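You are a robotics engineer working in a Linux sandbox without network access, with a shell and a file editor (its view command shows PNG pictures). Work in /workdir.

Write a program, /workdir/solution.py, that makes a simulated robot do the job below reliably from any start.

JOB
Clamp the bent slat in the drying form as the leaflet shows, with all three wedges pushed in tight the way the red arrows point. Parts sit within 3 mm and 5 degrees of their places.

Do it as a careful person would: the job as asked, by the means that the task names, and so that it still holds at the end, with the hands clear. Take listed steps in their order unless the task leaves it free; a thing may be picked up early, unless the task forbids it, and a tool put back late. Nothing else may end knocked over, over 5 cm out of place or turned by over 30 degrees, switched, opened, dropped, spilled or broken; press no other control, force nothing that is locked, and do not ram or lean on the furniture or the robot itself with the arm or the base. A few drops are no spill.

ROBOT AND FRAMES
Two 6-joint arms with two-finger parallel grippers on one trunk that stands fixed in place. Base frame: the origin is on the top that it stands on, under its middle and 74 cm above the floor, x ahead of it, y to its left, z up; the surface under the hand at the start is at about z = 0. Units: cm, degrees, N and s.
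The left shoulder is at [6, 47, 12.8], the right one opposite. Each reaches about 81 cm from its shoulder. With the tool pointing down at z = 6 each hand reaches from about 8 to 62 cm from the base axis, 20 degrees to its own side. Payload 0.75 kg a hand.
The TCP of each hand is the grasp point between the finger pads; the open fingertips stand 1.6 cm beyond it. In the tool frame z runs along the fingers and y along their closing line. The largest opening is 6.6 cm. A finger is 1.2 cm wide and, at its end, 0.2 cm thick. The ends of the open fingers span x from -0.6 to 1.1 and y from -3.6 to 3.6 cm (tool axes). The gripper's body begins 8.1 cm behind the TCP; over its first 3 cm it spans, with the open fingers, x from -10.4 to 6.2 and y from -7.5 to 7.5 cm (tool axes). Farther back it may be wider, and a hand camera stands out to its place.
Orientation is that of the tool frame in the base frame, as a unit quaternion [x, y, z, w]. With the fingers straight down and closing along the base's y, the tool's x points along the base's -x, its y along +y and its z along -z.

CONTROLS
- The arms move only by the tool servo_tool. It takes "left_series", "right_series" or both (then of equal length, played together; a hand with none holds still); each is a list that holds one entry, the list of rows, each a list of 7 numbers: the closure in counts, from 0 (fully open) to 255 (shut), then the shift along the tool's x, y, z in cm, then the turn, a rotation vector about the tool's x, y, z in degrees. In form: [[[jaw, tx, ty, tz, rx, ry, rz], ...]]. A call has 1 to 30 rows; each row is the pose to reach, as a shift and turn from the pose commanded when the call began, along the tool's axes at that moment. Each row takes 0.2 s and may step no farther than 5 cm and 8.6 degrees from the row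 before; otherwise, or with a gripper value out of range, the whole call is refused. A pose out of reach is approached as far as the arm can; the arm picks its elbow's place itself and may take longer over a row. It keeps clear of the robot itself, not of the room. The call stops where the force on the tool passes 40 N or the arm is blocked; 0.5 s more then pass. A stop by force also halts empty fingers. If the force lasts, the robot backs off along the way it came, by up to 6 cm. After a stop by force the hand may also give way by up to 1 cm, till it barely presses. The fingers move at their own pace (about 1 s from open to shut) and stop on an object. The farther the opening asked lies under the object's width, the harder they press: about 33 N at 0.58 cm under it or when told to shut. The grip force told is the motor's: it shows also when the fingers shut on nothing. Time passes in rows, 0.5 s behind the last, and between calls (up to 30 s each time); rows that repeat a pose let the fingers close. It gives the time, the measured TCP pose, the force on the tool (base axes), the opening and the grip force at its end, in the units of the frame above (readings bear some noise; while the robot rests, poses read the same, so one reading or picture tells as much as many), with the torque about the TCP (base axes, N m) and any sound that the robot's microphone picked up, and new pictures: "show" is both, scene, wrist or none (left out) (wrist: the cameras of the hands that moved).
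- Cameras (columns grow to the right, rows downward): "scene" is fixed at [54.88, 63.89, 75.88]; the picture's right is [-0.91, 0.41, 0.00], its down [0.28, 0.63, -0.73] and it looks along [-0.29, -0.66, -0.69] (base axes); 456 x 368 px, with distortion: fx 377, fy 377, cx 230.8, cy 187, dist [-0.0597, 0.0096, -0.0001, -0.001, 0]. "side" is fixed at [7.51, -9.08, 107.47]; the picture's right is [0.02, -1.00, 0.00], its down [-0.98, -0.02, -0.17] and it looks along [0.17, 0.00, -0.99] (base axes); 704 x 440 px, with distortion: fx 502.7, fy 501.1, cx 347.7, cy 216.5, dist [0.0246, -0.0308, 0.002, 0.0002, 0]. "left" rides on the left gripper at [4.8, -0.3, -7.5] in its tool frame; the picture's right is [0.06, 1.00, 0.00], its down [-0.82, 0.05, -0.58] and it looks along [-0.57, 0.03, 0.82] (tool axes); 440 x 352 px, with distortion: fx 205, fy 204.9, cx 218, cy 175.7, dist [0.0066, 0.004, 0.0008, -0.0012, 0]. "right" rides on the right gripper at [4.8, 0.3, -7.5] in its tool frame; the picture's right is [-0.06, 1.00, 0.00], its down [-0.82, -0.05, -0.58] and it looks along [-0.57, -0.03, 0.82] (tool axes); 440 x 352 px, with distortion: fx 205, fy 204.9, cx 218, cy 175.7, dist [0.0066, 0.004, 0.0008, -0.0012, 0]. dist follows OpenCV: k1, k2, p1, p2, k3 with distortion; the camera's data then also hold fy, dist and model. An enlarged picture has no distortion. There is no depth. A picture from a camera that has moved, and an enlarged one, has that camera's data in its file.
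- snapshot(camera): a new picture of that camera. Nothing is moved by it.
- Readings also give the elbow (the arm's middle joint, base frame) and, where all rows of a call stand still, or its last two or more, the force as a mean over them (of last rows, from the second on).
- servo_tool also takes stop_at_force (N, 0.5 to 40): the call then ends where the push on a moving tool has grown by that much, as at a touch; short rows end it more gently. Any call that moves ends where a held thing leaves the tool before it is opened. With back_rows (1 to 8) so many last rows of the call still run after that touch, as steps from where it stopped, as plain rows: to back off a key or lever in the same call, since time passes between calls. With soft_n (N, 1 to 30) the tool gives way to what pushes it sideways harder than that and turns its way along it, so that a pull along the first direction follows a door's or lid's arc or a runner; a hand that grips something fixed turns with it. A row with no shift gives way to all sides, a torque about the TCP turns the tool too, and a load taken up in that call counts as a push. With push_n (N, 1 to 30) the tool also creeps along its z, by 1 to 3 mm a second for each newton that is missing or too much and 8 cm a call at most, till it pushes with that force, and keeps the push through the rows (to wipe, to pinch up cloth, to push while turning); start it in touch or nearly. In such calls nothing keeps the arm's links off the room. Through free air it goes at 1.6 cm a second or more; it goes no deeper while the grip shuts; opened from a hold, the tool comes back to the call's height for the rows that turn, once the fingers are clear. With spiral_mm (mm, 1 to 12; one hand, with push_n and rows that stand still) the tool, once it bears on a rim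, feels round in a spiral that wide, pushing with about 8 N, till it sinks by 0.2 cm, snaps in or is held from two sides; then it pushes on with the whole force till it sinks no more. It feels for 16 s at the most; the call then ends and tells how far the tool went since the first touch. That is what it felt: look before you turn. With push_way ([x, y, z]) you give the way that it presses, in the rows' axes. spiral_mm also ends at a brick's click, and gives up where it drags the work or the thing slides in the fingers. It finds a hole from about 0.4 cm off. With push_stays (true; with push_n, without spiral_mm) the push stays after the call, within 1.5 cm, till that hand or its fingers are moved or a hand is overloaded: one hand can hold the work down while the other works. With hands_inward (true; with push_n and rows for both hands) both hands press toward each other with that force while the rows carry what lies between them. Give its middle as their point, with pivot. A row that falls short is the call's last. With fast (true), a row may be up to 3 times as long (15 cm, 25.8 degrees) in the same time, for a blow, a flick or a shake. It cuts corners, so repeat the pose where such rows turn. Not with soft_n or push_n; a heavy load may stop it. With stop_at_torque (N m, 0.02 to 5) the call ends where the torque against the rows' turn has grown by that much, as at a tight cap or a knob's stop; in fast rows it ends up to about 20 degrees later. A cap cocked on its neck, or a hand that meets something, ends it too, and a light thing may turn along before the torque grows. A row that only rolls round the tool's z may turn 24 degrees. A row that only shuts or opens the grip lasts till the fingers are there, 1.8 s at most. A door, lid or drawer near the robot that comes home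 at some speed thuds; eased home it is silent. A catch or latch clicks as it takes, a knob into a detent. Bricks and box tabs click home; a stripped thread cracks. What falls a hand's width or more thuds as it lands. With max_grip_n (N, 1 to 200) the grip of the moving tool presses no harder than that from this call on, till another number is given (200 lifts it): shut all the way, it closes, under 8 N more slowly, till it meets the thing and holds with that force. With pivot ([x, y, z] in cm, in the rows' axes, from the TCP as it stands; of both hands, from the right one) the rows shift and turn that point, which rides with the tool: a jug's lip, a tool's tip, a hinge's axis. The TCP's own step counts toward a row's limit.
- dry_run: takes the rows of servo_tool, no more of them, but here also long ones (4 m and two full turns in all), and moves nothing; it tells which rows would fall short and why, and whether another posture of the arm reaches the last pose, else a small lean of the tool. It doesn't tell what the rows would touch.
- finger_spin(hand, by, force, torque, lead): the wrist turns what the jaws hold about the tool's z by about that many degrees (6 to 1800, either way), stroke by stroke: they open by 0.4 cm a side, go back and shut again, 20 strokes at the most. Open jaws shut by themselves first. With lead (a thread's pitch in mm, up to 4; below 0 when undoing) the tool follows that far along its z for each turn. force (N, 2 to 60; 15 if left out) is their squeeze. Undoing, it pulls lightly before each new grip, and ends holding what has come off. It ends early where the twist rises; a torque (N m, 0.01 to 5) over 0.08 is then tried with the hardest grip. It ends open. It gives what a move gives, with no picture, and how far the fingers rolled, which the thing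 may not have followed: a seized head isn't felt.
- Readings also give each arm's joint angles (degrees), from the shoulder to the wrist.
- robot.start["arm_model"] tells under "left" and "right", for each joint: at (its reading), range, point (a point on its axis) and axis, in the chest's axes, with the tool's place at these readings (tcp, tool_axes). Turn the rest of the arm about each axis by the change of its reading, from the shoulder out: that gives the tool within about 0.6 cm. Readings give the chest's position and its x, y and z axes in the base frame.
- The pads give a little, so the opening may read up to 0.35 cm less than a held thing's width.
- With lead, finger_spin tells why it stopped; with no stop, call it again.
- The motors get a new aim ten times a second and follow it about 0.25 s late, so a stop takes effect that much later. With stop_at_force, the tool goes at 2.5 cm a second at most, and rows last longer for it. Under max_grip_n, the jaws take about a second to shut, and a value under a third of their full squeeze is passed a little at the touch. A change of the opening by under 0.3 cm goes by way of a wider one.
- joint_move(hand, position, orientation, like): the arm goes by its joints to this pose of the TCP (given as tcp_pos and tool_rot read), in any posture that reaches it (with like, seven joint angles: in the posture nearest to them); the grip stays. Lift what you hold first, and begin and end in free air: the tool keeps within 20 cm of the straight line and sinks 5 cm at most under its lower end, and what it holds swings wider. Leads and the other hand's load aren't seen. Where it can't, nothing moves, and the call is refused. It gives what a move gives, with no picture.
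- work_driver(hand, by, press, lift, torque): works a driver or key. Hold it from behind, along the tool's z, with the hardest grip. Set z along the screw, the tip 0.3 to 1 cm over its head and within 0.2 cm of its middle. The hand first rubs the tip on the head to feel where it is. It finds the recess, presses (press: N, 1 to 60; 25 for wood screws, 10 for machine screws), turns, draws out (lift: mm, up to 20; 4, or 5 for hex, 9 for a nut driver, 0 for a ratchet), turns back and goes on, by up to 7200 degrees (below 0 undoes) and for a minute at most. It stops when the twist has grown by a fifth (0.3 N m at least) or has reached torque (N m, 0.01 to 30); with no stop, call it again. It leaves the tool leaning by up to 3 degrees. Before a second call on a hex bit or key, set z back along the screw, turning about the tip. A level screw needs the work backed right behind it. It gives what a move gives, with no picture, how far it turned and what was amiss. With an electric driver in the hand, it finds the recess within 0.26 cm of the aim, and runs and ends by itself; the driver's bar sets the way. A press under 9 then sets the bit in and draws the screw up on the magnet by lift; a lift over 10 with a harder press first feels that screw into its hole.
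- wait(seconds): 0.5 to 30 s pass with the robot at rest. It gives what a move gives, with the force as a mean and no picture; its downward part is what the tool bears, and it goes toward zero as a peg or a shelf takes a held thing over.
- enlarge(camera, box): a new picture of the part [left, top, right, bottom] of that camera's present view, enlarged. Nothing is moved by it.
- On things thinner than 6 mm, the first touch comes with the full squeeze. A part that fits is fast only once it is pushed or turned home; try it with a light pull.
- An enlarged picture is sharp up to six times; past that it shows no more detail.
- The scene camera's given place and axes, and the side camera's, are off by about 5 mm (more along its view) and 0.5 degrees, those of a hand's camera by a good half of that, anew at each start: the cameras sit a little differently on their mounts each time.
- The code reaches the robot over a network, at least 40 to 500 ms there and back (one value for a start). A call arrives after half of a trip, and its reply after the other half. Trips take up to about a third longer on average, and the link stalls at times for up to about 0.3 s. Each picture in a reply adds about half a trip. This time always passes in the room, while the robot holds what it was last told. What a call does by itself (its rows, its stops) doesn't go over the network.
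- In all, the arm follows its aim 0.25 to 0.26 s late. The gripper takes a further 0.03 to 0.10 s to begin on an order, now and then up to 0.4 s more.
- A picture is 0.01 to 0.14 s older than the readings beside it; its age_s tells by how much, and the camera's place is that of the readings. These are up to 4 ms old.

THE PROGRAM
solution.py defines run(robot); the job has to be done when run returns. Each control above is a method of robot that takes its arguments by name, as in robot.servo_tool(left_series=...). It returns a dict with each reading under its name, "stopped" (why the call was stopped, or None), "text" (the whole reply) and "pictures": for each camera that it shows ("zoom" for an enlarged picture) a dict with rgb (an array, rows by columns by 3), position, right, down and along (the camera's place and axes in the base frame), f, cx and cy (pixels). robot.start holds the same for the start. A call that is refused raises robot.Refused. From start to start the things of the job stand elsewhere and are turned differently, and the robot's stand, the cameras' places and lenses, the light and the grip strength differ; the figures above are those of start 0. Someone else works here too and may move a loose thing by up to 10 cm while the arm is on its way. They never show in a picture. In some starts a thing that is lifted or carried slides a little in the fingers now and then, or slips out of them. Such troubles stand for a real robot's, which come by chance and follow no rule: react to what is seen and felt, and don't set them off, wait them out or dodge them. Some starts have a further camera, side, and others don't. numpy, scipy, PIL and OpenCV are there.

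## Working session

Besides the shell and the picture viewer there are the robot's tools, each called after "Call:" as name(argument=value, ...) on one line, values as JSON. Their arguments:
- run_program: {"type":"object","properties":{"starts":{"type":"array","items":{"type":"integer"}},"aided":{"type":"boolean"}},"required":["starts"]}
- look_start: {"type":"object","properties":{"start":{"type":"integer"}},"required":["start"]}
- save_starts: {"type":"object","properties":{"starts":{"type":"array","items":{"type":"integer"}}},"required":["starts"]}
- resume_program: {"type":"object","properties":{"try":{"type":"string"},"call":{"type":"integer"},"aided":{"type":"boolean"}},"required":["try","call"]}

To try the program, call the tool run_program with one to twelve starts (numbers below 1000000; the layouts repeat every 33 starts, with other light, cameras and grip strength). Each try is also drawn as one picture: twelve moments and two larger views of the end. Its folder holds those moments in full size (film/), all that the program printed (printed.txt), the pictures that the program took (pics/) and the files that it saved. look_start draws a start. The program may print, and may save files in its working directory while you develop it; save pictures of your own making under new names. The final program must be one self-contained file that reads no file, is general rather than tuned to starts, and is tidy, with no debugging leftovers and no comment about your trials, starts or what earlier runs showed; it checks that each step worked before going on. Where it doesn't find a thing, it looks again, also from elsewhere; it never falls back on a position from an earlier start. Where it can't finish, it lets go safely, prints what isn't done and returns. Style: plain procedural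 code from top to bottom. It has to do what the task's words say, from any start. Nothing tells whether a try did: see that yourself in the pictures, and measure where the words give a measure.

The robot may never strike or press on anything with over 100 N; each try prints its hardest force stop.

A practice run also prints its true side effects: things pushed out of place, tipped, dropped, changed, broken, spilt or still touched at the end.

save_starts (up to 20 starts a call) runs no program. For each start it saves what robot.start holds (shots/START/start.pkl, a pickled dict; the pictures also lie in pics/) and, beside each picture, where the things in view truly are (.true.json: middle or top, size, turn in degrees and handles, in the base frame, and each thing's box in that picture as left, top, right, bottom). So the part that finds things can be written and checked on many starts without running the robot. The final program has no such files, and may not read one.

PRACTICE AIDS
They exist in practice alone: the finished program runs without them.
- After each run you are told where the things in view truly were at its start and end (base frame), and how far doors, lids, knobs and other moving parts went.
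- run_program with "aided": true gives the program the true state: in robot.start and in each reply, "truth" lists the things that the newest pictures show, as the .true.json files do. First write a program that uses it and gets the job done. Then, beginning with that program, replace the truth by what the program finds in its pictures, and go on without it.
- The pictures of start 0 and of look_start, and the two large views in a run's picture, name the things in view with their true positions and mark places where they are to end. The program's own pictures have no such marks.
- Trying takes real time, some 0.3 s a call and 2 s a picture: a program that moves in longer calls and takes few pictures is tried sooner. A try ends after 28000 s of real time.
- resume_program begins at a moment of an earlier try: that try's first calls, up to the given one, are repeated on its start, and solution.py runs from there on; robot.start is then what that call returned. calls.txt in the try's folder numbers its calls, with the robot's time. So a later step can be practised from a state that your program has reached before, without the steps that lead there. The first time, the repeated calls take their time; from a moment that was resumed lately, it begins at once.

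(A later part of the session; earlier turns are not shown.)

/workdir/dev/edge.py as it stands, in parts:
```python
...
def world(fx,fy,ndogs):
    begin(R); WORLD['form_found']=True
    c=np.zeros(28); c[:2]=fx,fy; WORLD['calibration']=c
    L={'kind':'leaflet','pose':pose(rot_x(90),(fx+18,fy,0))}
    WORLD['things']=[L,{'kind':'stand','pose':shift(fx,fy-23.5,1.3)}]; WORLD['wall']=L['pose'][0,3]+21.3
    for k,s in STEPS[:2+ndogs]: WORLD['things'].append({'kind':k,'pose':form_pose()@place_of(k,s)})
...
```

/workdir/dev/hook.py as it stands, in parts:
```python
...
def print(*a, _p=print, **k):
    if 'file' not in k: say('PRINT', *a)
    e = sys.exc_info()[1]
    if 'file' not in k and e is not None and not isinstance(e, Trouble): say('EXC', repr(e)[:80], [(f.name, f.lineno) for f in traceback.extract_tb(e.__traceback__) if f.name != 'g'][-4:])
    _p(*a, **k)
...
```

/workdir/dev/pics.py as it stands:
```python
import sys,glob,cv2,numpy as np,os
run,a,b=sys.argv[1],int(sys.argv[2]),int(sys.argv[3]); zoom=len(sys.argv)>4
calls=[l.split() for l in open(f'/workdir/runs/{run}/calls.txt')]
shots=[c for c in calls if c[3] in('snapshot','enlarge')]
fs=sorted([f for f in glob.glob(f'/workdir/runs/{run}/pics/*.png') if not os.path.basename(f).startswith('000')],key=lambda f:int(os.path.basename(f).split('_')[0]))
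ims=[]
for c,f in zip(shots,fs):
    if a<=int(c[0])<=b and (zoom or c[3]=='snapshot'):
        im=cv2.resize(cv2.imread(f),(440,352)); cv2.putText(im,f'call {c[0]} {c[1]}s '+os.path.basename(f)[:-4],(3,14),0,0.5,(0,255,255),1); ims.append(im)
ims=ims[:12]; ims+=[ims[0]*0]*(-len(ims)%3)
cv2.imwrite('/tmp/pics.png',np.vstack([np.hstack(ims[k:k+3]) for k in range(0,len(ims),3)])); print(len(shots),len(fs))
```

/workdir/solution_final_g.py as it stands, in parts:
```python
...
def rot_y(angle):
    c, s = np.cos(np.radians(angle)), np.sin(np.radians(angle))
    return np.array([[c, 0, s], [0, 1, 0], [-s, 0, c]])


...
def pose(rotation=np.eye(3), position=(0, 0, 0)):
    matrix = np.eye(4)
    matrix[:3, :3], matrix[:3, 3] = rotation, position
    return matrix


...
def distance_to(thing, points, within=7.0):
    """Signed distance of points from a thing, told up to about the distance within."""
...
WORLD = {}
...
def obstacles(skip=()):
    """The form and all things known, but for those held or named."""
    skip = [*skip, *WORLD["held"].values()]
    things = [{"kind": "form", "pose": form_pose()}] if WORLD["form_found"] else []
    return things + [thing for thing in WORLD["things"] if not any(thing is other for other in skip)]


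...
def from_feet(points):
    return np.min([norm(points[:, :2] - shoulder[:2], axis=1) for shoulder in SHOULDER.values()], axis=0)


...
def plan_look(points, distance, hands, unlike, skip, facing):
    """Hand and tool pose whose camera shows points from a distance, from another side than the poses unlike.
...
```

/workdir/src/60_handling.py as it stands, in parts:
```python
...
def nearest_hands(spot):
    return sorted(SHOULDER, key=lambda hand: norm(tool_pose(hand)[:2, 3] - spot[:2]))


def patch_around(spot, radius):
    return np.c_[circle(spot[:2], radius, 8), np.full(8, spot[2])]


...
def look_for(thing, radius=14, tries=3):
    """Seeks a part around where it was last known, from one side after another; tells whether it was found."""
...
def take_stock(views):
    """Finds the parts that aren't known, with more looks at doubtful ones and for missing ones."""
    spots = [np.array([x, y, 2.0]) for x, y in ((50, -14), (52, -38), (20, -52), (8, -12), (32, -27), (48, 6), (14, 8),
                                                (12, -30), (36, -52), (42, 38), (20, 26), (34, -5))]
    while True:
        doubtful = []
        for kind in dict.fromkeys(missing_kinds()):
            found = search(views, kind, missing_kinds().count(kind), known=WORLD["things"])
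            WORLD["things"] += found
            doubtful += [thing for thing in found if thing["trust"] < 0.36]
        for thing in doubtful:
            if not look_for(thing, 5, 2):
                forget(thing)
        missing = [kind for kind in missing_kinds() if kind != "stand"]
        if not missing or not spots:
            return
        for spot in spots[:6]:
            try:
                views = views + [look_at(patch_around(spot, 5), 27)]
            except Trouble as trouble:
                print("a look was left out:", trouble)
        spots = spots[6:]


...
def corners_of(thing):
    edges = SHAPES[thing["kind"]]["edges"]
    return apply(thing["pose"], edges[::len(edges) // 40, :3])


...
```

```bash
cd /workdir && python3 dev/pics.py 074_start186 1 30; sed -n 1,60p runs/074_start186/calls.txt | tr '\n' ';'
```

```text
92 92
1 1.5 s joint_move;2 3.3 s servo_tool;3 4.3 s joint_move;4 6.5 s servo_tool;5 6.8 s snapshot;6 11.5 s servo_tool;7 12.0 s snapshot;8 17.3 s servo_tool;9 17.6 s snapshot;10 20.9 s servo_tool;11 21.2 s snapshot;12 22.8 s servo_tool;13 25.9 s servo_tool;14 26.2 s snapshot;15 29.9 s servo_tool;16 30.2 s snapshot;17 35.1 s servo_tool;18 35.4 s snapshot;19 38.5 s servo_tool;20 38.7 s snapshot;21 41.1 s servo_tool;22 41.4 s snapshot;23 43.5 s servo_tool;24 43.7 s snapshot;25 46.1 s servo_tool;26 46.4 s snapshot;27 50.1 s servo_tool;28 53.7 s servo_tool;29 54.1 s snapshot;30 58.5 s servo_tool;31 58.8 s snapshot;32 64.2 s servo_tool;33 64.5 s snapshot;34 67.9 s servo_tool;35 68.1 s snapshot;36 69.7 s servo_tool;37 73.3 s servo_tool;38 73.5 s snapshot;39 76.0 s servo_tool;40 76.3 s snapshot;41 78.6 s servo_tool;42 78.9 s snapshot;43 81.7 s servo_tool;44 82.0 s snapshot;45 91.1 s servo_tool;46 96.5 s servo_tool;47 96.8 s snapshot;48 98.8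 s servo_tool;49 100.3 s servo_tool;50 100.6 s snapshot;51 102.2 s servo_tool;52 103.4 s servo_tool;53 104.6 s servo_tool;54 105.8 s servo_tool;55 106.9 s servo_tool;56 108.1 s servo_tool;57 109.9 s servo_tool;58 111.7 s servo_tool;59 115.9 s servo_tool;60 116.2 s snapshot;
```

View /tmp/pics.png

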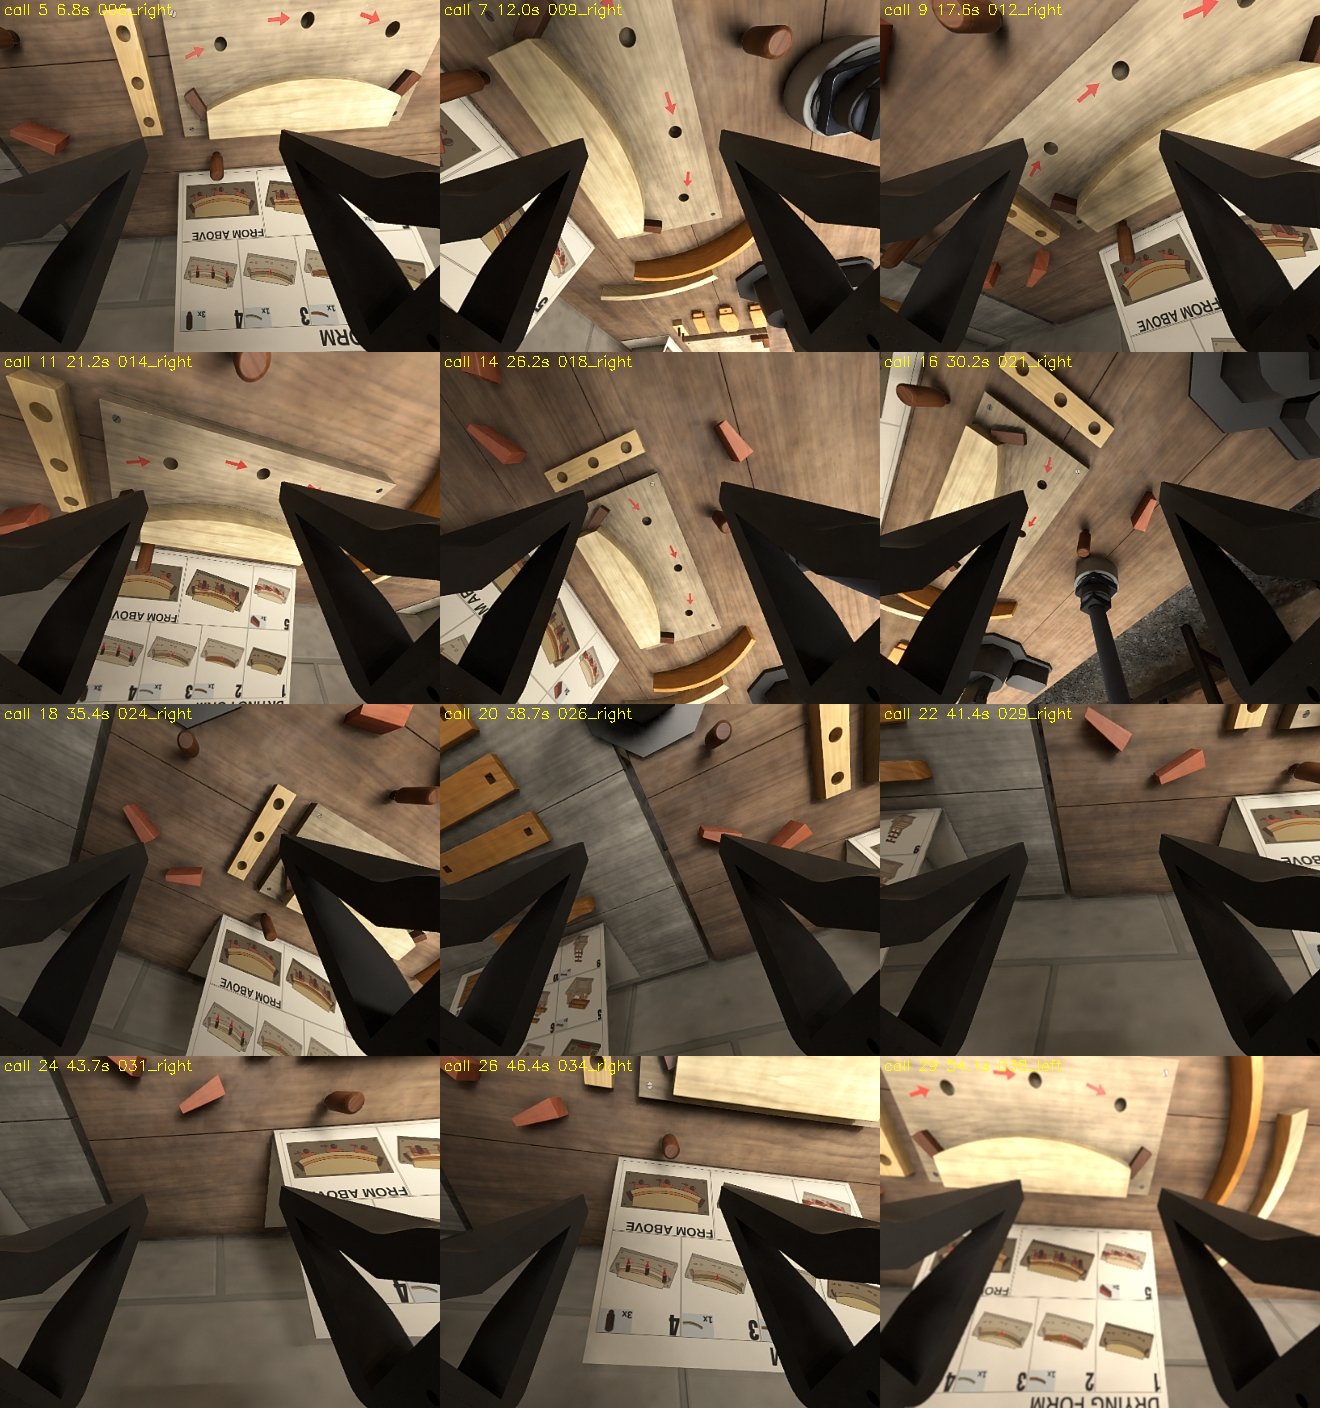

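```bash
cd /workdir && python3 - <<'E'
p='src/60_handling.py'
s=open(p).read()
def sub(old,new):
    global s
    assert s.count(old)==1, old
    s=s.replace(old,new)
sub('''    """Finds the parts that aren't known, with more looks at doubtful ones and for missing ones."""
''','''    """Finds the parts that aren't known, with more looks at doubtful ones and for missing ones.

    A dog that seems to lie is doubtful too, since in a single slanted view a standing one looks the same.
    """
''')
sub('''            doubtful += [thing for thing in found if thing["trust"] < 0.36]
''','''            doubtful += [thing for thing in found
                         if thing["trust"] < 0.36 or kind == "dog" and abs(thing["pose"][2, 2]) < 0.97]
''')
sub('''            if not look_for(thing, 5, 2):
''','''            if not look_for(thing, 5, 2) and thing["trust"] < 0.36:
''')
open(p,'w').write(s)
E
dev/build.sh && awk 'length>120' solution.py | wc -l && python3 -c "import ast;ast.parse(open('solution.py').read())" && cp solution.py solution_final_h.py && diff solution_final_g.py solution_final_h.py; md5sum solution.py; sed -n 297,323p src/50_planning.py; cat > dev/lookchk.py <<'E'
from edge import *
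bad=0;n=0
for fx,fy in ((25,-1.5),(35,-11.5)):
    for x in range(0,60,10):
        for y in range(-52,14,13):
            world(fx,fy,0); WORLD['things']=WORLD['things'][:2]
            t={'kind':'dog','pose':pose(rot_y(90),(x,y,1.2)),'loose':0.3}
            if from_feet(t['pose'][None,:3,3])[0]<12 or np.hypot(x,y)<8 or min(distance_to(o,corners_of(t)).min() for o in obstacles())<0.3: continue
            WORLD['things'].append(t); spot=np.array([x,y,1.5]); un=[]; n+=1
            try:
                for k in range(2): un.append(plan_look(patch_around(spot,2.5),29,nearest_hands(spot),un,[t],None)[1])
            except Trouble as e: bad+=1; print(fx,fy,x,y,e)
print(n,bad)
E
cd dev && time timeout 100 python3 lookchk.py
```

```text
0
1720c1720,1723
<     """Finds the parts that aren't known, with more looks at doubtful ones and for missing ones."""
---
>     """Finds the parts that aren't known, with more looks at doubtful ones and for missing ones.
> 
>     A dog that seems to lie is doubtful too, since in a single slanted view a standing one looks the same.
>     """
1728c1731,1732
<             doubtful += [thing for thing in found if thing["trust"] < 0.36]
---
>             doubtful += [thing for thing in found
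>                          if thing["trust"] < 0.36 or kind == "dog" and abs(thing["pose"][2, 2]) < 0.97]
1730c1734
<             if not look_for(thing, 5, 2):
---
>             if not look_for(thing, 5, 2) and thing["trust"] < 0.36:
26256a3e18dd4339cc13582a391a275f  solution.py
def plan_look(points, distance, hands, unlike, skip, facing):
    """Hand and tool pose whose camera shows points from a distance, from another side than the poses unlike.

    With facing, a bearing, it looks that way at a slant.
    """
    options, things, spot = [], obstacles(), (points.min(0) + points.max(0)) / 2
    yaws = range(0, 360, 20) if facing is None else facing + np.array([-7, 0, 7])
    tilts = (-20, 0, 18) if facing is None else (-24, -14, -4)
    for hand, yaw, tilt in itertools.product(hands, yaws, tilts):
        axes, view = pointing_down(yaw, tilt), WORLD["first_views"][hand]
        eye = spot - axes @ [-0.31, 0, 0.95] * distance
        tool = pose(axes, eye - axes @ CAMERA)
        cost = posture_cost(hand, tool) + 0.02 * abs(tilt - 8) + 2 * (hand != hands[0])
        if cost < np.inf:
            pixels = project(view, apply(inv(view["camera"]) @ view["tool"] @ inv(tool), points))
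            cost += 10 * np.mean(sample(255 - view["mask"], pixels) < 255)
            cost += 0.004 * abs(way_state(hand, tool)[3] - way_state(hand, tool_pose(hand))[3])
            cost += sum(max(0, 5 - norm(untwist(inv(other) @ tool)[3:]) / 20) for other in unlike)
            options.append((cost, hand, tool, eye))
    best = (np.inf, None, None)
    for cost, hand, tool, eye in sorted(options, key=lambda option: option[0]):
        if cost < best[0] and balls_clearance(arm_balls(hand, tool, FULL_OPENING), things) > 2.5:
            hits = np.min([first_hit(thing, eye, points - eye) for thing in obstacles(skip)], axis=0)
            best = min(best, (cost + 6 * np.mean(hits < 1 - 0.6 / distance), hand, tool), key=lambda option: option[0])
    if best[0] == np.inf:
        raise Trouble("no camera can be brought to look there")
    return best[1:]
39 0
real	0m3.584s
user	0m3.709s
sys	0m0.212s
```

Call:
run_program(starts=[186,219,218,225,228,232,200,201,203,204,207,208])

```text
start 186: the program ran to its end; ended at 1459 s after 898 calls; force stops 0; side effects: none; picture: runs/075_start186/film.png
truly, at the start (base frame, cm): bent slat middle [23.4, 26.3, 2.6], turned -165.0 degrees; curved clamping block middle [34.9, 37.0, 1.5], turned -179.0 degrees; bench dog middle [39.4, -14.4, 3.8], turned -161.0 degrees; wedge middle [32.3, -44.1, 2.1], turned 55.0 degrees; bench dog middle [8.8, -8.0, 3.8], turned -73.0 degrees; wedge middle [3.3, -19.4, 2.1], turned 109.0 degrees; bench dog middle [18.4, -40.9, 3.8], turned 117.0 degrees; wedge middle [37.8, -33.6, 2.1], turned 113.0 degrees; dog stand middle [25.0, -25.0, 1.3], turned -90.0 degrees; round peg middle [37.0, 64.0, 2.3], turned -90.0 degrees; peg stand middle [37.0, 66.5, 0.9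], turned -90.0 degrees; narrow slat middle [29.7, 64.7, 1.0], turned -3.0 degrees; round peg middle [37.0, 69.0, 2.3], turned -90.0 degrees; wide splat middle [21.2, 64.7, 1.0], turned -1.0 degrees; leaflet middle [52.7, -1.5, 13.3], turned -90.0 degrees; narrow slat middle [12.5, 64.7, 1.0], turned 2.0 degrees
truly, at the end (base frame, cm): bent slat middle [26.5, -1.5, 5.4], turned -90.0 degrees; curved clamping block middle [25.0, -1.4, 4.3], turned -90.0 degrees; bench dog middle [19.3, -1.2, 4.6], turned 147.0 degrees; wedge middle [23.0, -11.9, 4.9], turned -78.0 degrees; bench dog middle [21.1, 9.9, 4.6], turned 11.0 degrees; wedge middle [21.4, -1.2, 4.9], turned -95.0 degrees; bench dog middle [21.0, -12.5, 4.6], turned 84.0 degrees; wedge middle [23.1, 9.2, 4.9], turned -114.0 degrees; dog stand middle [25.0, -25.0, 1.3], turned -90.0 degrees; round peg middle [37.0, 64.0, 2.3], turned -90.0 degrees; narrow slat middle [29.7, 64.7, 1.0], turned -3.0 degrees; wide splat middle [21.2, 64.7, 1.0], turned -1.0 degrees; peg stand middle [37.0, 66.5, 0.9], turned -90.0 degrees; round peg middle [37.0, 69.0, 2.3], turned -90.0 degrees; narrow slat middle [12.5, 64.7, 1.0], turned 2.0 degrees
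trouble: the right arm was stopped on its way: stopped in row 19 (right hand): the held thing left the tool; the commanded pose is now the measured one
trouble: the wedge isn't in the fingers as it should be
trouble: the wedge isn't in the fingers as it should be
trouble: the wedge isn't in the fingers as it should be
the slat is clamped

start 219: the program ran to its end; ended at 924 s after 628 calls; force stops 0; side effects: none; picture: runs/075_start219/film.png
truly, at the start (base frame, cm): bent slat middle [23.4, 26.3, 2.6], turned -165.0 degrees; curved clamping block middle [34.9, 37.0, 1.5], turned -179.0 degrees; bench dog middle [39.4, -14.4, 3.8], turned -161.0 degrees; wedge middle [32.3, -44.1, 2.1], turned 55.0 degrees; bench dog middle [8.8, -8.0, 3.8], turned -73.0 degrees; wedge middle [3.3, -19.4, 2.1], turned 109.0 degrees; bench dog middle [18.4, -40.9, 3.8], turned 117.0 degrees; wedge middle [37.8, -33.6, 2.1], turned 113.0 degrees; leaflet middle [52.7, -1.5, 13.3], turned -90.0 degrees; dog stand middle [25.0, -25.0, 1.3], turned -90.0 degrees
truly, at the end (base frame, cm): bent slat middle [26.5, -1.3, 5.4], turned -90.0 degrees; curved clamping block middle [25.0, -1.6, 4.3], turned -90.0 degrees; bench dog middle [19.3, -1.2, 4.6], turned 147.0 degrees; wedge middle [23.1, 9.3, 4.9], turned -114.0 degrees; bench dog middle [21.1, 10.0, 4.6], turned 8.0 degrees; wedge middle [23.0, -11.9, 4.9], turned -78.0 degrees; bench dog middle [21.0, -12.4, 4.6], turned 94.0 degrees; wedge middle [21.4, -1.2, 4.9], turned -96.0 degrees; dog stand middle [25.0, -25.0, 1.3], turned -90.0 degrees; narrow slat middle [29.7, 64.7, 1.0], turned -3.0 degrees; wide splat middle [21.2, 64.7, 1.0], turned -1.0 degrees; peg stand middle [37.0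, 66.5, 0.9], turned -90.0 degrees; narrow slat middle [12.5, 64.7, 1.0], turned 2.0 degrees
the slat is clamped

start 218: the program ran to its end; ended at 1175 s after 686 calls; force stops 0; side effects: none; picture: runs/075_start218/film.png
truly, at the start (base frame, cm): bent slat middle [24.1, 18.9, 2.6], turned -171.0 degrees; curved clamping block middle [40.3, 33.4, 1.5], turned -6.0 degrees; bench dog middle [14.3, 8.3, 1.2], turned -110.0 degrees; wedge middle [31.6, -42.4, 2.1], turned -29.0 degrees; bench dog middle [19.8, 4.8, 1.2], turned 96.0 degrees; wedge middle [17.8, -8.6, 2.1], turned 89.0 degrees; bench dog middle [30.5, -22.3, 3.3], turned -38.0 degrees; wedge middle [55.0, -35.8, 2.1], turned 138.0 degrees; dog stand middle [35.0, -25.0, 1.3], turned -90.0 degrees; leaflet middle [56.4, -3.7, 13.3], turned -93.0 degrees
truly, at the end (base frame, cm): bent slat middle [36.5, -1.4, 5.4], turned -90.0 degrees; curved clamping block middle [35.0, -1.7, 4.3], turned -90.0 degrees; bench dog middle [29.3, -1.2, 4.6], turned 80.0 degrees; wedge middle [31.4, -1.3, 4.9], turned -95.0 degrees; bench dog middle [30.9, -12.5, 4.6], turned -78.0 degrees; wedge middle [33.1, 9.3, 4.9], turned -113.0 degrees; bench dog middle [31.1, 9.9, 4.6], turned 102.0 degrees; wedge middle [33.0, -11.9, 4.9], turned -77.0 degrees; dog stand middle [35.0, -25.1, 1.3], turned -90.0 degrees; wide splat middle [31.2, 64.7, 1.0], turned -1.0 degrees; narrow slat middle [22.5, 64.7, 1.0], turned 2.0 degrees; narrow slat middle [39.7, 64.7, 1.0], turned -3.0 degrees; peg stand middle [47.0, 66.5, 0.9], turned -90.0 degrees
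the slat is clamped

start 225: the program ran to its end; ended at 988 s after 679 calls; force stops 0; side effects: none; picture: runs/075_start225/film.png
truly, at the start (base frame, cm): bent slat middle [19.4, 23.4, 2.6], turned 172.0 degrees; curved clamping block middle [34.8, 36.5, 1.5], turned 19.0 degrees; bench dog middle [4.6, -26.4, 1.2], turned -101.0 degrees; wedge middle [51.7, -31.4, 2.1], turned 174.0 degrees; bench dog middle [37.2, -28.3, 3.8], turned 2.0 degrees; wedge middle [-0.9, -30.0, 2.1], turned 35.0 degrees; bench dog middle [34.2, -23.1, 3.8], turned -159.0 degrees; wedge middle [6.8, -17.6, 2.1], turned 82.0 degrees; leaflet middle [50.2, -3.6, 13.3], turned -90.0 degrees; dog stand middle [18.4, -27.7, 1.3], turned -101.0 degrees
truly, at the end (base frame, cm): bent slat middle [26.5, -1.5, 5.4], turned -90.0 degrees; curved clamping block middle [25.0, -1.3, 4.3], turned -90.0 degrees; bench dog middle [20.9, -12.5, 4.6], turned 101.0 degrees; wedge middle [21.4, -1.2, 4.9], turned -96.0 degrees; bench dog middle [21.1, 9.9, 4.6], turned -36.0 degrees; wedge middle [23.1, 9.2, 4.9], turned -114.0 degrees; bench dog middle [19.3, -1.2, 4.6], turned 58.0 degrees; wedge middle [23.0, -11.9, 4.9], turned -79.0 degrees; dog stand middle [18.4, -27.7, 1.3], turned -101.0 degrees; narrow slat middle [29.7, 64.7, 1.0], turned -3.0 degrees; wide splat middle [21.2, 64.7, 1.0], turned -1.0 degrees; peg stand middle [37.0, 66.5, 0.9], turned -90.0 degrees; narrow slat middle [12.5, 64.7, 1.0], turned 2.0 degrees
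the slat is clamped

start 228: the program ran to its end; ended at 941 s after 636 calls; force stops 0; side effects: none; picture: runs/075_start228/film.png
truly, at the start (base frame, cm): bent slat middle [31.3, 23.5, 2.6], turned -168.0 degrees; curved clamping block middle [36.7, 41.1, 1.5], turned 29.0 degrees; bench dog middle [48.9, 4.5, 1.2], turned 88.0 degrees; wedge middle [16.2, -35.4, 2.1], turned 7.0 degrees; bench dog middle [17.8, -17.6, 3.8], turned -123.0 degrees; wedge middle [47.1, -11.3, 2.1], turned -68.0 degrees; bench dog middle [36.1, -22.3, 3.4], turned 57.0 degrees; wedge middle [46.9, -44.1, 2.1], turned 66.0 degrees; dog stand middle [35.0, -25.0, 1.3], turned -90.0 degrees; leaflet middle [62.6, -10.9, 13.3], turned -90.0 degrees
truly, at the end (base frame, cm): bent slat middle [36.5, -1.4, 5.4], turned -90.0 degrees; curved clamping block middle [35.0, -1.5, 4.3], turned -90.0 degrees; bench dog middle [31.0, -12.4, 4.6], turned 8.0 degrees; wedge middle [31.4, -1.3, 4.9], turned -96.0 degrees; bench dog middle [29.3, -1.2, 4.6], turned -23.0 degrees; wedge middle [33.0, -11.9, 4.9], turned -78.0 degrees; bench dog middle [31.1, 10.0, 4.6], turned -146.0 degrees; wedge middle [33.1, 9.2, 4.9], turned -113.0 degrees; dog stand middle [35.0, -25.0, 1.3], turned -90.0 degrees; wide splat middle [31.2, 64.7, 1.0], turned -1.0 degrees; narrow slat middle [22.5, 64.7, 1.0], turned 2.0 degrees; narrow slat middle [39.7, 64.7, 1.0], turned -3.0 degrees; peg stand middle [47.0, 66.5, 0.9], turned -90.0 degrees
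the slat is clamped

start 232: the program ran to its end; ended at 1018 s after 649 calls; force stops 0; side effects: none; picture: runs/075_start232/film.png
truly, at the start (base frame, cm): bent slat middle [30.4, 16.4, 2.6], turned -162.0 degrees; curved clamping block middle [32.4, 33.7, 1.5], turned -8.0 degrees; bench dog middle [48.5, -20.8, 1.2], turned -89.0 degrees; wedge middle [21.7, -38.4, 2.1], turned -46.0 degrees; bench dog middle [47.6, -30.3, 3.8], turned -77.0 degrees; wedge middle [21.1, -22.0, 2.1], turned -100.0 degrees; bench dog middle [47.5, -13.0, 3.8], turned -175.0 degrees; wedge middle [41.4, -45.1, 2.1], turned -72.0 degrees; dog stand middle [35.0, -35.0, 1.3], turned -90.0 degrees; leaflet middle [62.2, -12.7, 13.3], turned -90.0 degrees
truly, at the end (base frame, cm): bent slat middle [36.5, -11.4, 5.4], turned -90.0 degrees; curved clamping block middle [35.0, -11.5, 4.3], turned -90.0 degrees; bench dog middle [31.0, -22.4, 4.6], turned -29.0 degrees; wedge middle [33.0, -21.9, 4.9], turned -78.0 degrees; bench dog middle [31.1, 0.0, 4.6], turned -126.0 degrees; wedge middle [31.4, -11.3, 4.9], turned -96.0 degrees; bench dog middle [29.3, -11.2, 4.6], turned 153.0 degrees; wedge middle [33.1, -0.8, 4.9], turned -114.0 degrees; dog stand middle [35.0, -35.0, 1.3], turned -90.0 degrees; wide splat middle [31.2, 54.7, 1.0], turned -1.0 degrees; narrow slat middle [22.5, 54.7, 1.0], turned 2.0 degrees; narrow slat middle [39.7, 54.7, 1.0], turned -3.0 degrees; round peg middle [47.0, 54.0, 2.3], turned -90.0 degrees; peg stand middle [47.0, 56.5, 0.9], turned -90.0 degrees
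the slat is clamped

start 200: the program ran to its end; ended at 995 s after 635 calls; force stops 0; side effects: none; picture: runs/075_start200/film.png
truly, at the start (base frame, cm): bent slat middle [39.9, 10.2, 2.6], turned 135.0 degrees; curved clamping block middle [31.2, 32.0, 1.5], turned 178.0 degrees; bench dog middle [10.2, -31.5, 3.8], turned 96.0 degrees; wedge middle [21.2, -56.9, 2.1], turned -83.0 degrees; bench dog middle [49.2, -9.9, 1.2], turned -89.0 degrees; wedge middle [17.6, -8.2, 2.1], turned -9.0 degrees; bench dog middle [21.4, -18.9, 3.8], turned -94.0 degrees; wedge middle [30.9, -53.9, 2.1], turned 167.0 degrees; round peg middle [47.0, 54.0, 2.3], turned -90.0 degrees; dog stand middle [35.0, -35.0, 1.3], turned -90.0 degrees; narrow slat middle [39.7, 54.7, 1.0], turned -3.0 degrees; round peg middle [47.0, 59.0, 2.3], turned -90.0 degrees; wide splat middle [31.2, 54.7, 1.0], turned -1.0 degrees; peg stand middle [47.0, 56.5, 0.9], turned -90.0 degrees; narrow slat middle [22.5, 54.7, 1.0], turned 2.0 degrees; leaflet middle [62.7, -11.5, 13.3], turned -90.0 degrees
truly, at the end (base frame, cm): bent slat middle [36.5, -11.7, 5.4], turned -90.0 degrees; curved clamping block middle [35.0, -11.7, 4.3], turned -90.0 degrees; bench dog middle [29.3, -11.2, 4.6], turned 152.0 degrees; wedge middle [31.4, -11.3, 4.9], turned -95.0 degrees; bench dog middle [31.0, -22.4, 4.6], turned 2.0 degrees; wedge middle [33.1, -0.8, 4.9], turned -114.0 degrees; bench dog middle [31.1, 0.0, 4.6], turned 149.0 degrees; wedge middle [33.0, -21.8, 4.9], turned -77.0 degrees; dog stand middle [35.0, -35.0, 1.3], turned -90.0 degrees; wide splat middle [31.2, 54.7, 1.0], turned -1.0 degrees; narrow slat middle [22.5, 54.7, 1.0], turned 2.0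 degrees; narrow slat middle [39.7, 54.7, 1.0], turned -3.0 degrees; round peg middle [47.0, 54.0, 2.3], turned -90.0 degrees; peg stand middle [47.0, 56.5, 0.9], turned -90.0 degrees; round peg middle [47.0, 59.0, 2.3], turned -90.0 degrees
the slat is clamped

start 201: the program ran to its end; ended at 814 s after 604 calls; force stops 0; side effects: none; picture: runs/075_start201/film.png
truly, at the start (base frame, cm): bent slat middle [31.7, 23.7, 2.6], turned 173.0 degrees; curved clamping block middle [47.4, 42.5, 1.5], turned 28.0 degrees; bench dog middle [20.5, -20.8, 1.2], turned 106.0 degrees; wedge middle [22.0, -39.7, 2.1], turned -154.0 degrees; bench dog middle [8.1, -20.7, 3.8], turned -50.0 degrees; wedge middle [10.0, -6.6, 2.1], turned -133.0 degrees; bench dog middle [20.7, 6.5, 3.8], turned -157.0 degrees; wedge middle [31.2, -36.2, 2.1], turned -86.0 degrees; dog stand middle [35.0, -25.0, 1.3], turned -90.0 degrees; leaflet middle [56.3, -10.1, 13.3], turned -94.0 degrees
truly, at the end (base frame, cm): bent slat middle [36.5, -1.5, 5.4], turned -90.0 degrees; curved clamping block middle [35.0, -1.6, 4.3], turned -90.0 degrees; bench dog middle [31.0, -12.5, 4.6], turned -134.0 degrees; wedge middle [33.0, -11.9, 4.9], turned -77.0 degrees; bench dog middle [29.3, -1.2, 4.6], turned 26.0 degrees; wedge middle [33.1, 9.2, 4.9], turned -113.0 degrees; bench dog middle [31.1, 9.9, 4.6], turned -102.0 degrees; wedge middle [31.4, -1.3, 4.9], turned -95.0 degrees; dog stand middle [35.0, -25.0, 1.3], turned -90.0 degrees; wide splat middle [31.2, 64.7, 1.0], turned -1.0 degrees; narrow slat middle [22.5, 64.7, 1.0], turned 2.0 degrees; narrow slat middle [39.7, 64.7, 1.0], turned -3.0 degrees; peg stand middle [47.0, 66.5, 0.9], turned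 -90.0 degrees
the slat is clamped

start 203: the program ran to its end; ended at 1156 s after 814 calls; force stops 0; side effects: none; picture: runs/075_start203/film.png
truly, at the start (base frame, cm): bent slat middle [29.0, 24.1, 2.6], turned 23.0 degrees; curved clamping block middle [43.9, 42.9, 1.5], turned 4.0 degrees; bench dog middle [52.6, -33.7, 3.8], turned 85.0 degrees; wedge middle [57.1, -25.4, 2.1], turned 26.0 degrees; bench dog middle [19.9, -3.1, 3.8], turned 6.0 degrees; wedge middle [24.7, -39.3, 2.1], turned 147.0 degrees; bench dog middle [31.5, -22.3, 3.4], turned 22.0 degrees; wedge middle [17.7, -21.4, 2.1], turned -31.0 degrees; dog stand middle [35.0, -25.0, 1.3], turned -90.0 degrees; leaflet middle [60.7, 7.8, 13.3], turned -90.0 degrees
truly, at the end (base frame, cm): bent slat middle [36.5, -1.6, 5.4], turned -90.0 degrees; curved clamping block middle [35.0, -1.3, 4.3], turned -90.0 degrees; bench dog middle [29.3, -1.2, 4.6], turned 89.0 degrees; wedge middle [31.4, -1.3, 4.9], turned -96.0 degrees; bench dog middle [31.1, 10.0, 4.6], turned 82.0 degrees; wedge middle [33.0, -11.9, 4.9], turned -78.0 degrees; bench dog middle [31.0, -12.5, 4.6], turned 122.0 degrees; wedge middle [33.1, 9.2, 4.9], turned -114.0 degrees; dog stand middle [35.0, -25.0, 1.3], turned -90.0 degrees; wide splat middle [31.2, 64.7, 1.0], turned -1.0 degrees; narrow slat middle [39.7, 64.7, 1.0], turned -3.0 degrees; narrow slat middle [22.5, 64.7, 1.0], turned 2.0 degrees; round peg middle [47.0, 64.0, 2.3], turned -90.0 degrees; peg stand middle [47.0, 66.5, 0.9], turned -90.0 degrees; round peg middle [47.0, 69.0, 2.3], turned -90.0 degrees
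trouble: the right arm was stopped on its way: stopped in row 10 (right hand): the held thing left the tool; the commanded pose is now the measured one
trouble: the wedge isn't in the fingers as it should be
the slat is clamped

start 204: the program ran to its end; ended at 898 s after 645 calls; force stops 0; side effects: none; picture: runs/075_start204/film.png
truly, at the start (base frame, cm): bent slat middle [33.6, 21.5, 2.6], turned -8.0 degrees; curved clamping block middle [33.6, 40.9, 1.5], turned 28.0 degrees; bench dog middle [47.4, -42.1, 3.8], turned 176.0 degrees; wedge middle [30.0, -40.8, 2.1], turned -171.0 degrees; bench dog middle [13.0, -24.0, 3.8], turned 69.0 degrees; wedge middle [52.9, -30.8, 2.1], turned 24.0 degrees; bench dog middle [48.5, -3.6, 3.8], turned 40.0 degrees; wedge middle [49.1, -13.7, 2.1], turned -102.0 degrees; dog stand middle [35.0, -25.0, 1.3], turned -90.0 degrees; leaflet middle [62.7, -1.5, 13.3], turned -90.0 degrees
truly, at the end (base frame, cm): bent slat middle [36.5, -1.5, 5.4], turned -90.0 degrees; curved clamping block middle [35.0, -1.6, 4.3], turned -90.0 degrees; bench dog middle [29.3, -1.2, 4.6], turned 105.0 degrees; wedge middle [31.4, -1.2, 4.9], turned -95.0 degrees; bench dog middle [31.1, 10.0, 4.6], turned 164.0 degrees; wedge middle [33.0, -11.8, 4.9], turned -78.0 degrees; bench dog middle [31.0, -12.4, 4.6], turned -11.0 degrees; wedge middle [33.1, 9.2, 4.9], turned -113.0 degrees; dog stand middle [35.0, -25.0, 1.3], turned -90.0 degrees; wide splat middle [31.2, 64.7, 1.0], turned -1.0 degrees; narrow slat middle [22.5, 64.7, 1.0], turned 2.0 degrees; narrow slat middle [39.7, 64.7, 1.0], turned -3.0 degrees; peg stand middle [47.0, 66.5, 0.9], turned -90.0 degrees
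the slat is clamped

start 207: the program ran to its end; ended at 989 s after 615 calls; force stops 0; side effects: none; picture: runs/075_start207/film.png
truly, at the start (base frame, cm): bent slat middle [46.1, 22.9, 2.6], turned -176.0 degrees; curved clamping block middle [38.1, 43.4, 1.5], turned -12.0 degrees; bench dog middle [15.8, -22.2, 3.8], turned 95.0 degrees; wedge middle [59.6, -35.4, 2.1], turned 140.0 degrees; bench dog middle [18.4, 2.6, 3.8], turned 147.0 degrees; wedge middle [35.9, -37.2, 2.1], turned 53.0 degrees; bench dog middle [18.5, -35.4, 3.8], turned 84.0 degrees; wedge middle [51.1, -30.0, 2.1], turned -44.0 degrees; dog stand middle [35.0, -25.0, 1.3], turned -90.0 degrees; leaflet middle [62.1, -3.2, 13.3], turned -89.0 degrees
truly, at the end (base frame, cm): bent slat middle [36.5, -1.6, 5.4], turned -90.0 degrees; curved clamping block middle [35.0, -1.3, 4.3], turned -90.0 degrees; bench dog middle [29.3, -1.2, 4.6], turned -168.0 degrees; wedge middle [33.0, -11.9, 4.9], turned -78.0 degrees; bench dog middle [31.1, 10.0, 4.6], turned -130.0 degrees; wedge middle [33.1, 9.3, 4.9], turned -114.0 degrees; bench dog middle [31.0, -12.5, 4.6], turned -79.0 degrees; wedge middle [31.4, -1.2, 4.9], turned -96.0 degrees; dog stand middle [35.0, -25.0, 1.3], turned -90.0 degrees; wide splat middle [31.2, 64.7, 1.0], turned -1.0 degrees; narrow slat middle [22.5, 64.7, 1.0], turned 2.0 degrees; narrow slat middle [39.7, 64.7, 1.0], turned -3.0 degrees; round peg middle [47.0, 64.0, 2.3], turned -90.0 degrees; peg stand middle [47.0, 66.5, 0.9], turned -90.0 degrees; round peg middle [47.0, 69.0, 2.3], turned -90.0 degrees
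the slat is clamped

start 208: the program ran to its end; ended at 875 s after 643 calls; force stops 0; side effects: none; picture: runs/075_start208/film.png
truly, at the start (base frame, cm): bent slat middle [28.0, 13.2, 2.6], turned -171.0 degrees; curved clamping block middle [29.0, 33.1, 1.5], turned 1.0 degrees; bench dog middle [46.1, -11.1, 3.8], turned 33.0 degrees; wedge middle [40.2, -47.2, 2.1], turned 51.0 degrees; bench dog middle [19.7, -18.2, 3.8], turned -38.0 degrees; wedge middle [10.9, -31.6, 2.1], turned 12.0 degrees; bench dog middle [9.3, -17.6, 3.8], turned -58.0 degrees; wedge middle [20.8, -35.5, 2.1], turned 33.0 degrees; wide splat middle [31.2, 54.7, 1.0], turned -1.0 degrees; dog stand middle [35.0, -35.0, 1.3], turned -90.0 degrees; narrow slat middle [22.5, 54.7, 1.0], turned 2.0 degrees; narrow slat middle [39.7, 54.7, 1.0], turned -3.0 degrees; round peg middle [47.0, 54.0, 2.3], turned -90.0 degrees; round peg middle [47.0, 59.0, 2.3], turned -90.0 degrees; peg stand middle [47.0, 56.5, 0.9], turned -90.0 degrees; leaflet middle [60.8, -13.2, 13.3], turned -92.0 degrees
truly, at the end (base frame, cm): bent slat middle [36.5, -11.5, 5.4], turned -90.0 degrees; curved clamping block middle [35.0, -11.6, 4.3], turned -90.0 degrees; bench dog middle [31.0, -22.4, 4.6], turned 12.0 degrees; wedge middle [33.0, -21.8, 4.9], turned -78.0 degrees; bench dog middle [29.3, -11.2, 4.6], turned -148.0 degrees; wedge middle [33.1, -0.8, 4.9], turned -114.0 degrees; bench dog middle [31.1, 0.0, 4.6], turned 32.0 degrees; wedge middle [31.4, -11.3, 4.9], turned -96.0 degrees; dog stand middle [35.0, -35.0, 1.3], turned -90.0 degrees; wide splat middle [31.2, 54.7, 1.0], turned -1.0 degrees; narrow slat middle [22.5, 54.7, 1.0], turned 2.0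 degrees; narrow slat middle [39.7, 54.7, 1.0], turned -3.0 degrees; peg stand middle [47.0, 56.5, 0.9], turned -90.0 degrees
trouble: the slat isn't seen at its place
the slat is clamped
```

```bash
cd /workdir && md5sum solution.py solution_final_h.py && grep -nE "open\(|pickle|truth|imwrite|start [0-9]" solution.py; awk 'length>120' solution.py | wc -l; for s in 186 203 208; do echo "== $s"; cat runs/075_start$s/printed.txt; done; python3 - <<'E'
import cv2,numpy as np
ims=[cv2.imread(f'/workdir/runs/075_start{s}/film.png') for s in (186,203,208)]
cv2.imwrite('/tmp/ends.png',np.vstack([im[600:] for im in ims]))
E
awk '$4=="snapshot"{printf "%s ",$1}' runs/075_start208/calls.txt | cut -c1-300
```

```text
26256a3e18dd4339cc13582a391a275f  solution.py
26256a3e18dd4339cc13582a391a275f  solution_final_h.py
0
== 186
trouble: the right arm was stopped on its way: stopped in row 19 (right hand): the held thing left the tool; the commanded pose is now the measured one
trouble: the wedge isn't in the fingers as it should be
trouble: the wedge isn't in the fingers as it should be
trouble: the wedge isn't in the fingers as it should be
the slat is clamped
== 203
trouble: the right arm was stopped on its way: stopped in row 10 (right hand): the held thing left the tool; the commanded pose is now the measured one
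trouble: the wedge isn't in the fingers as it should be
the slat is clamped
== 208
trouble: the slat isn't seen at its place
the slat is clamped
5 7 9 11 14 16 18 20 22 24 26 29 31 33 35 38 40 42 44 47 50 60 73 76 79 83 87 90 93 96 99 110 122 125 151 156 159 169 182 185 205 208 212 222 226 236 242 246 250 261 265 275 281 285 289 299 303 313 319 324 328 336 358 362 385 389 407 411 415 419 427 449 453 474 478 499 503 507 511 520 541 545 566 57
```

View /tmp/ends.png

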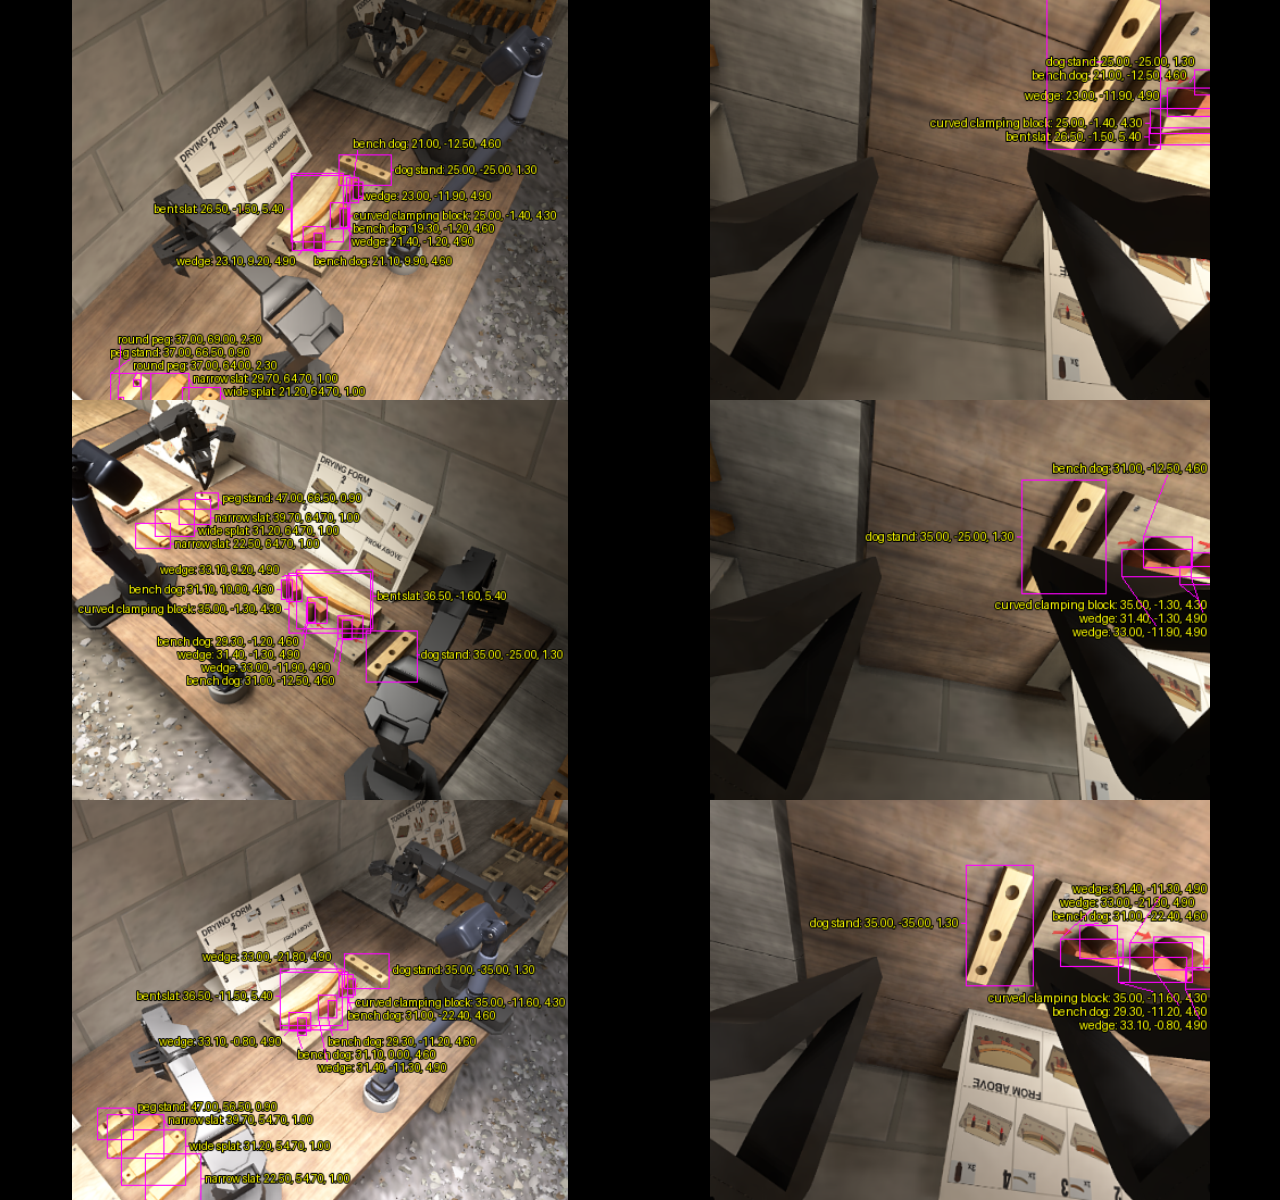

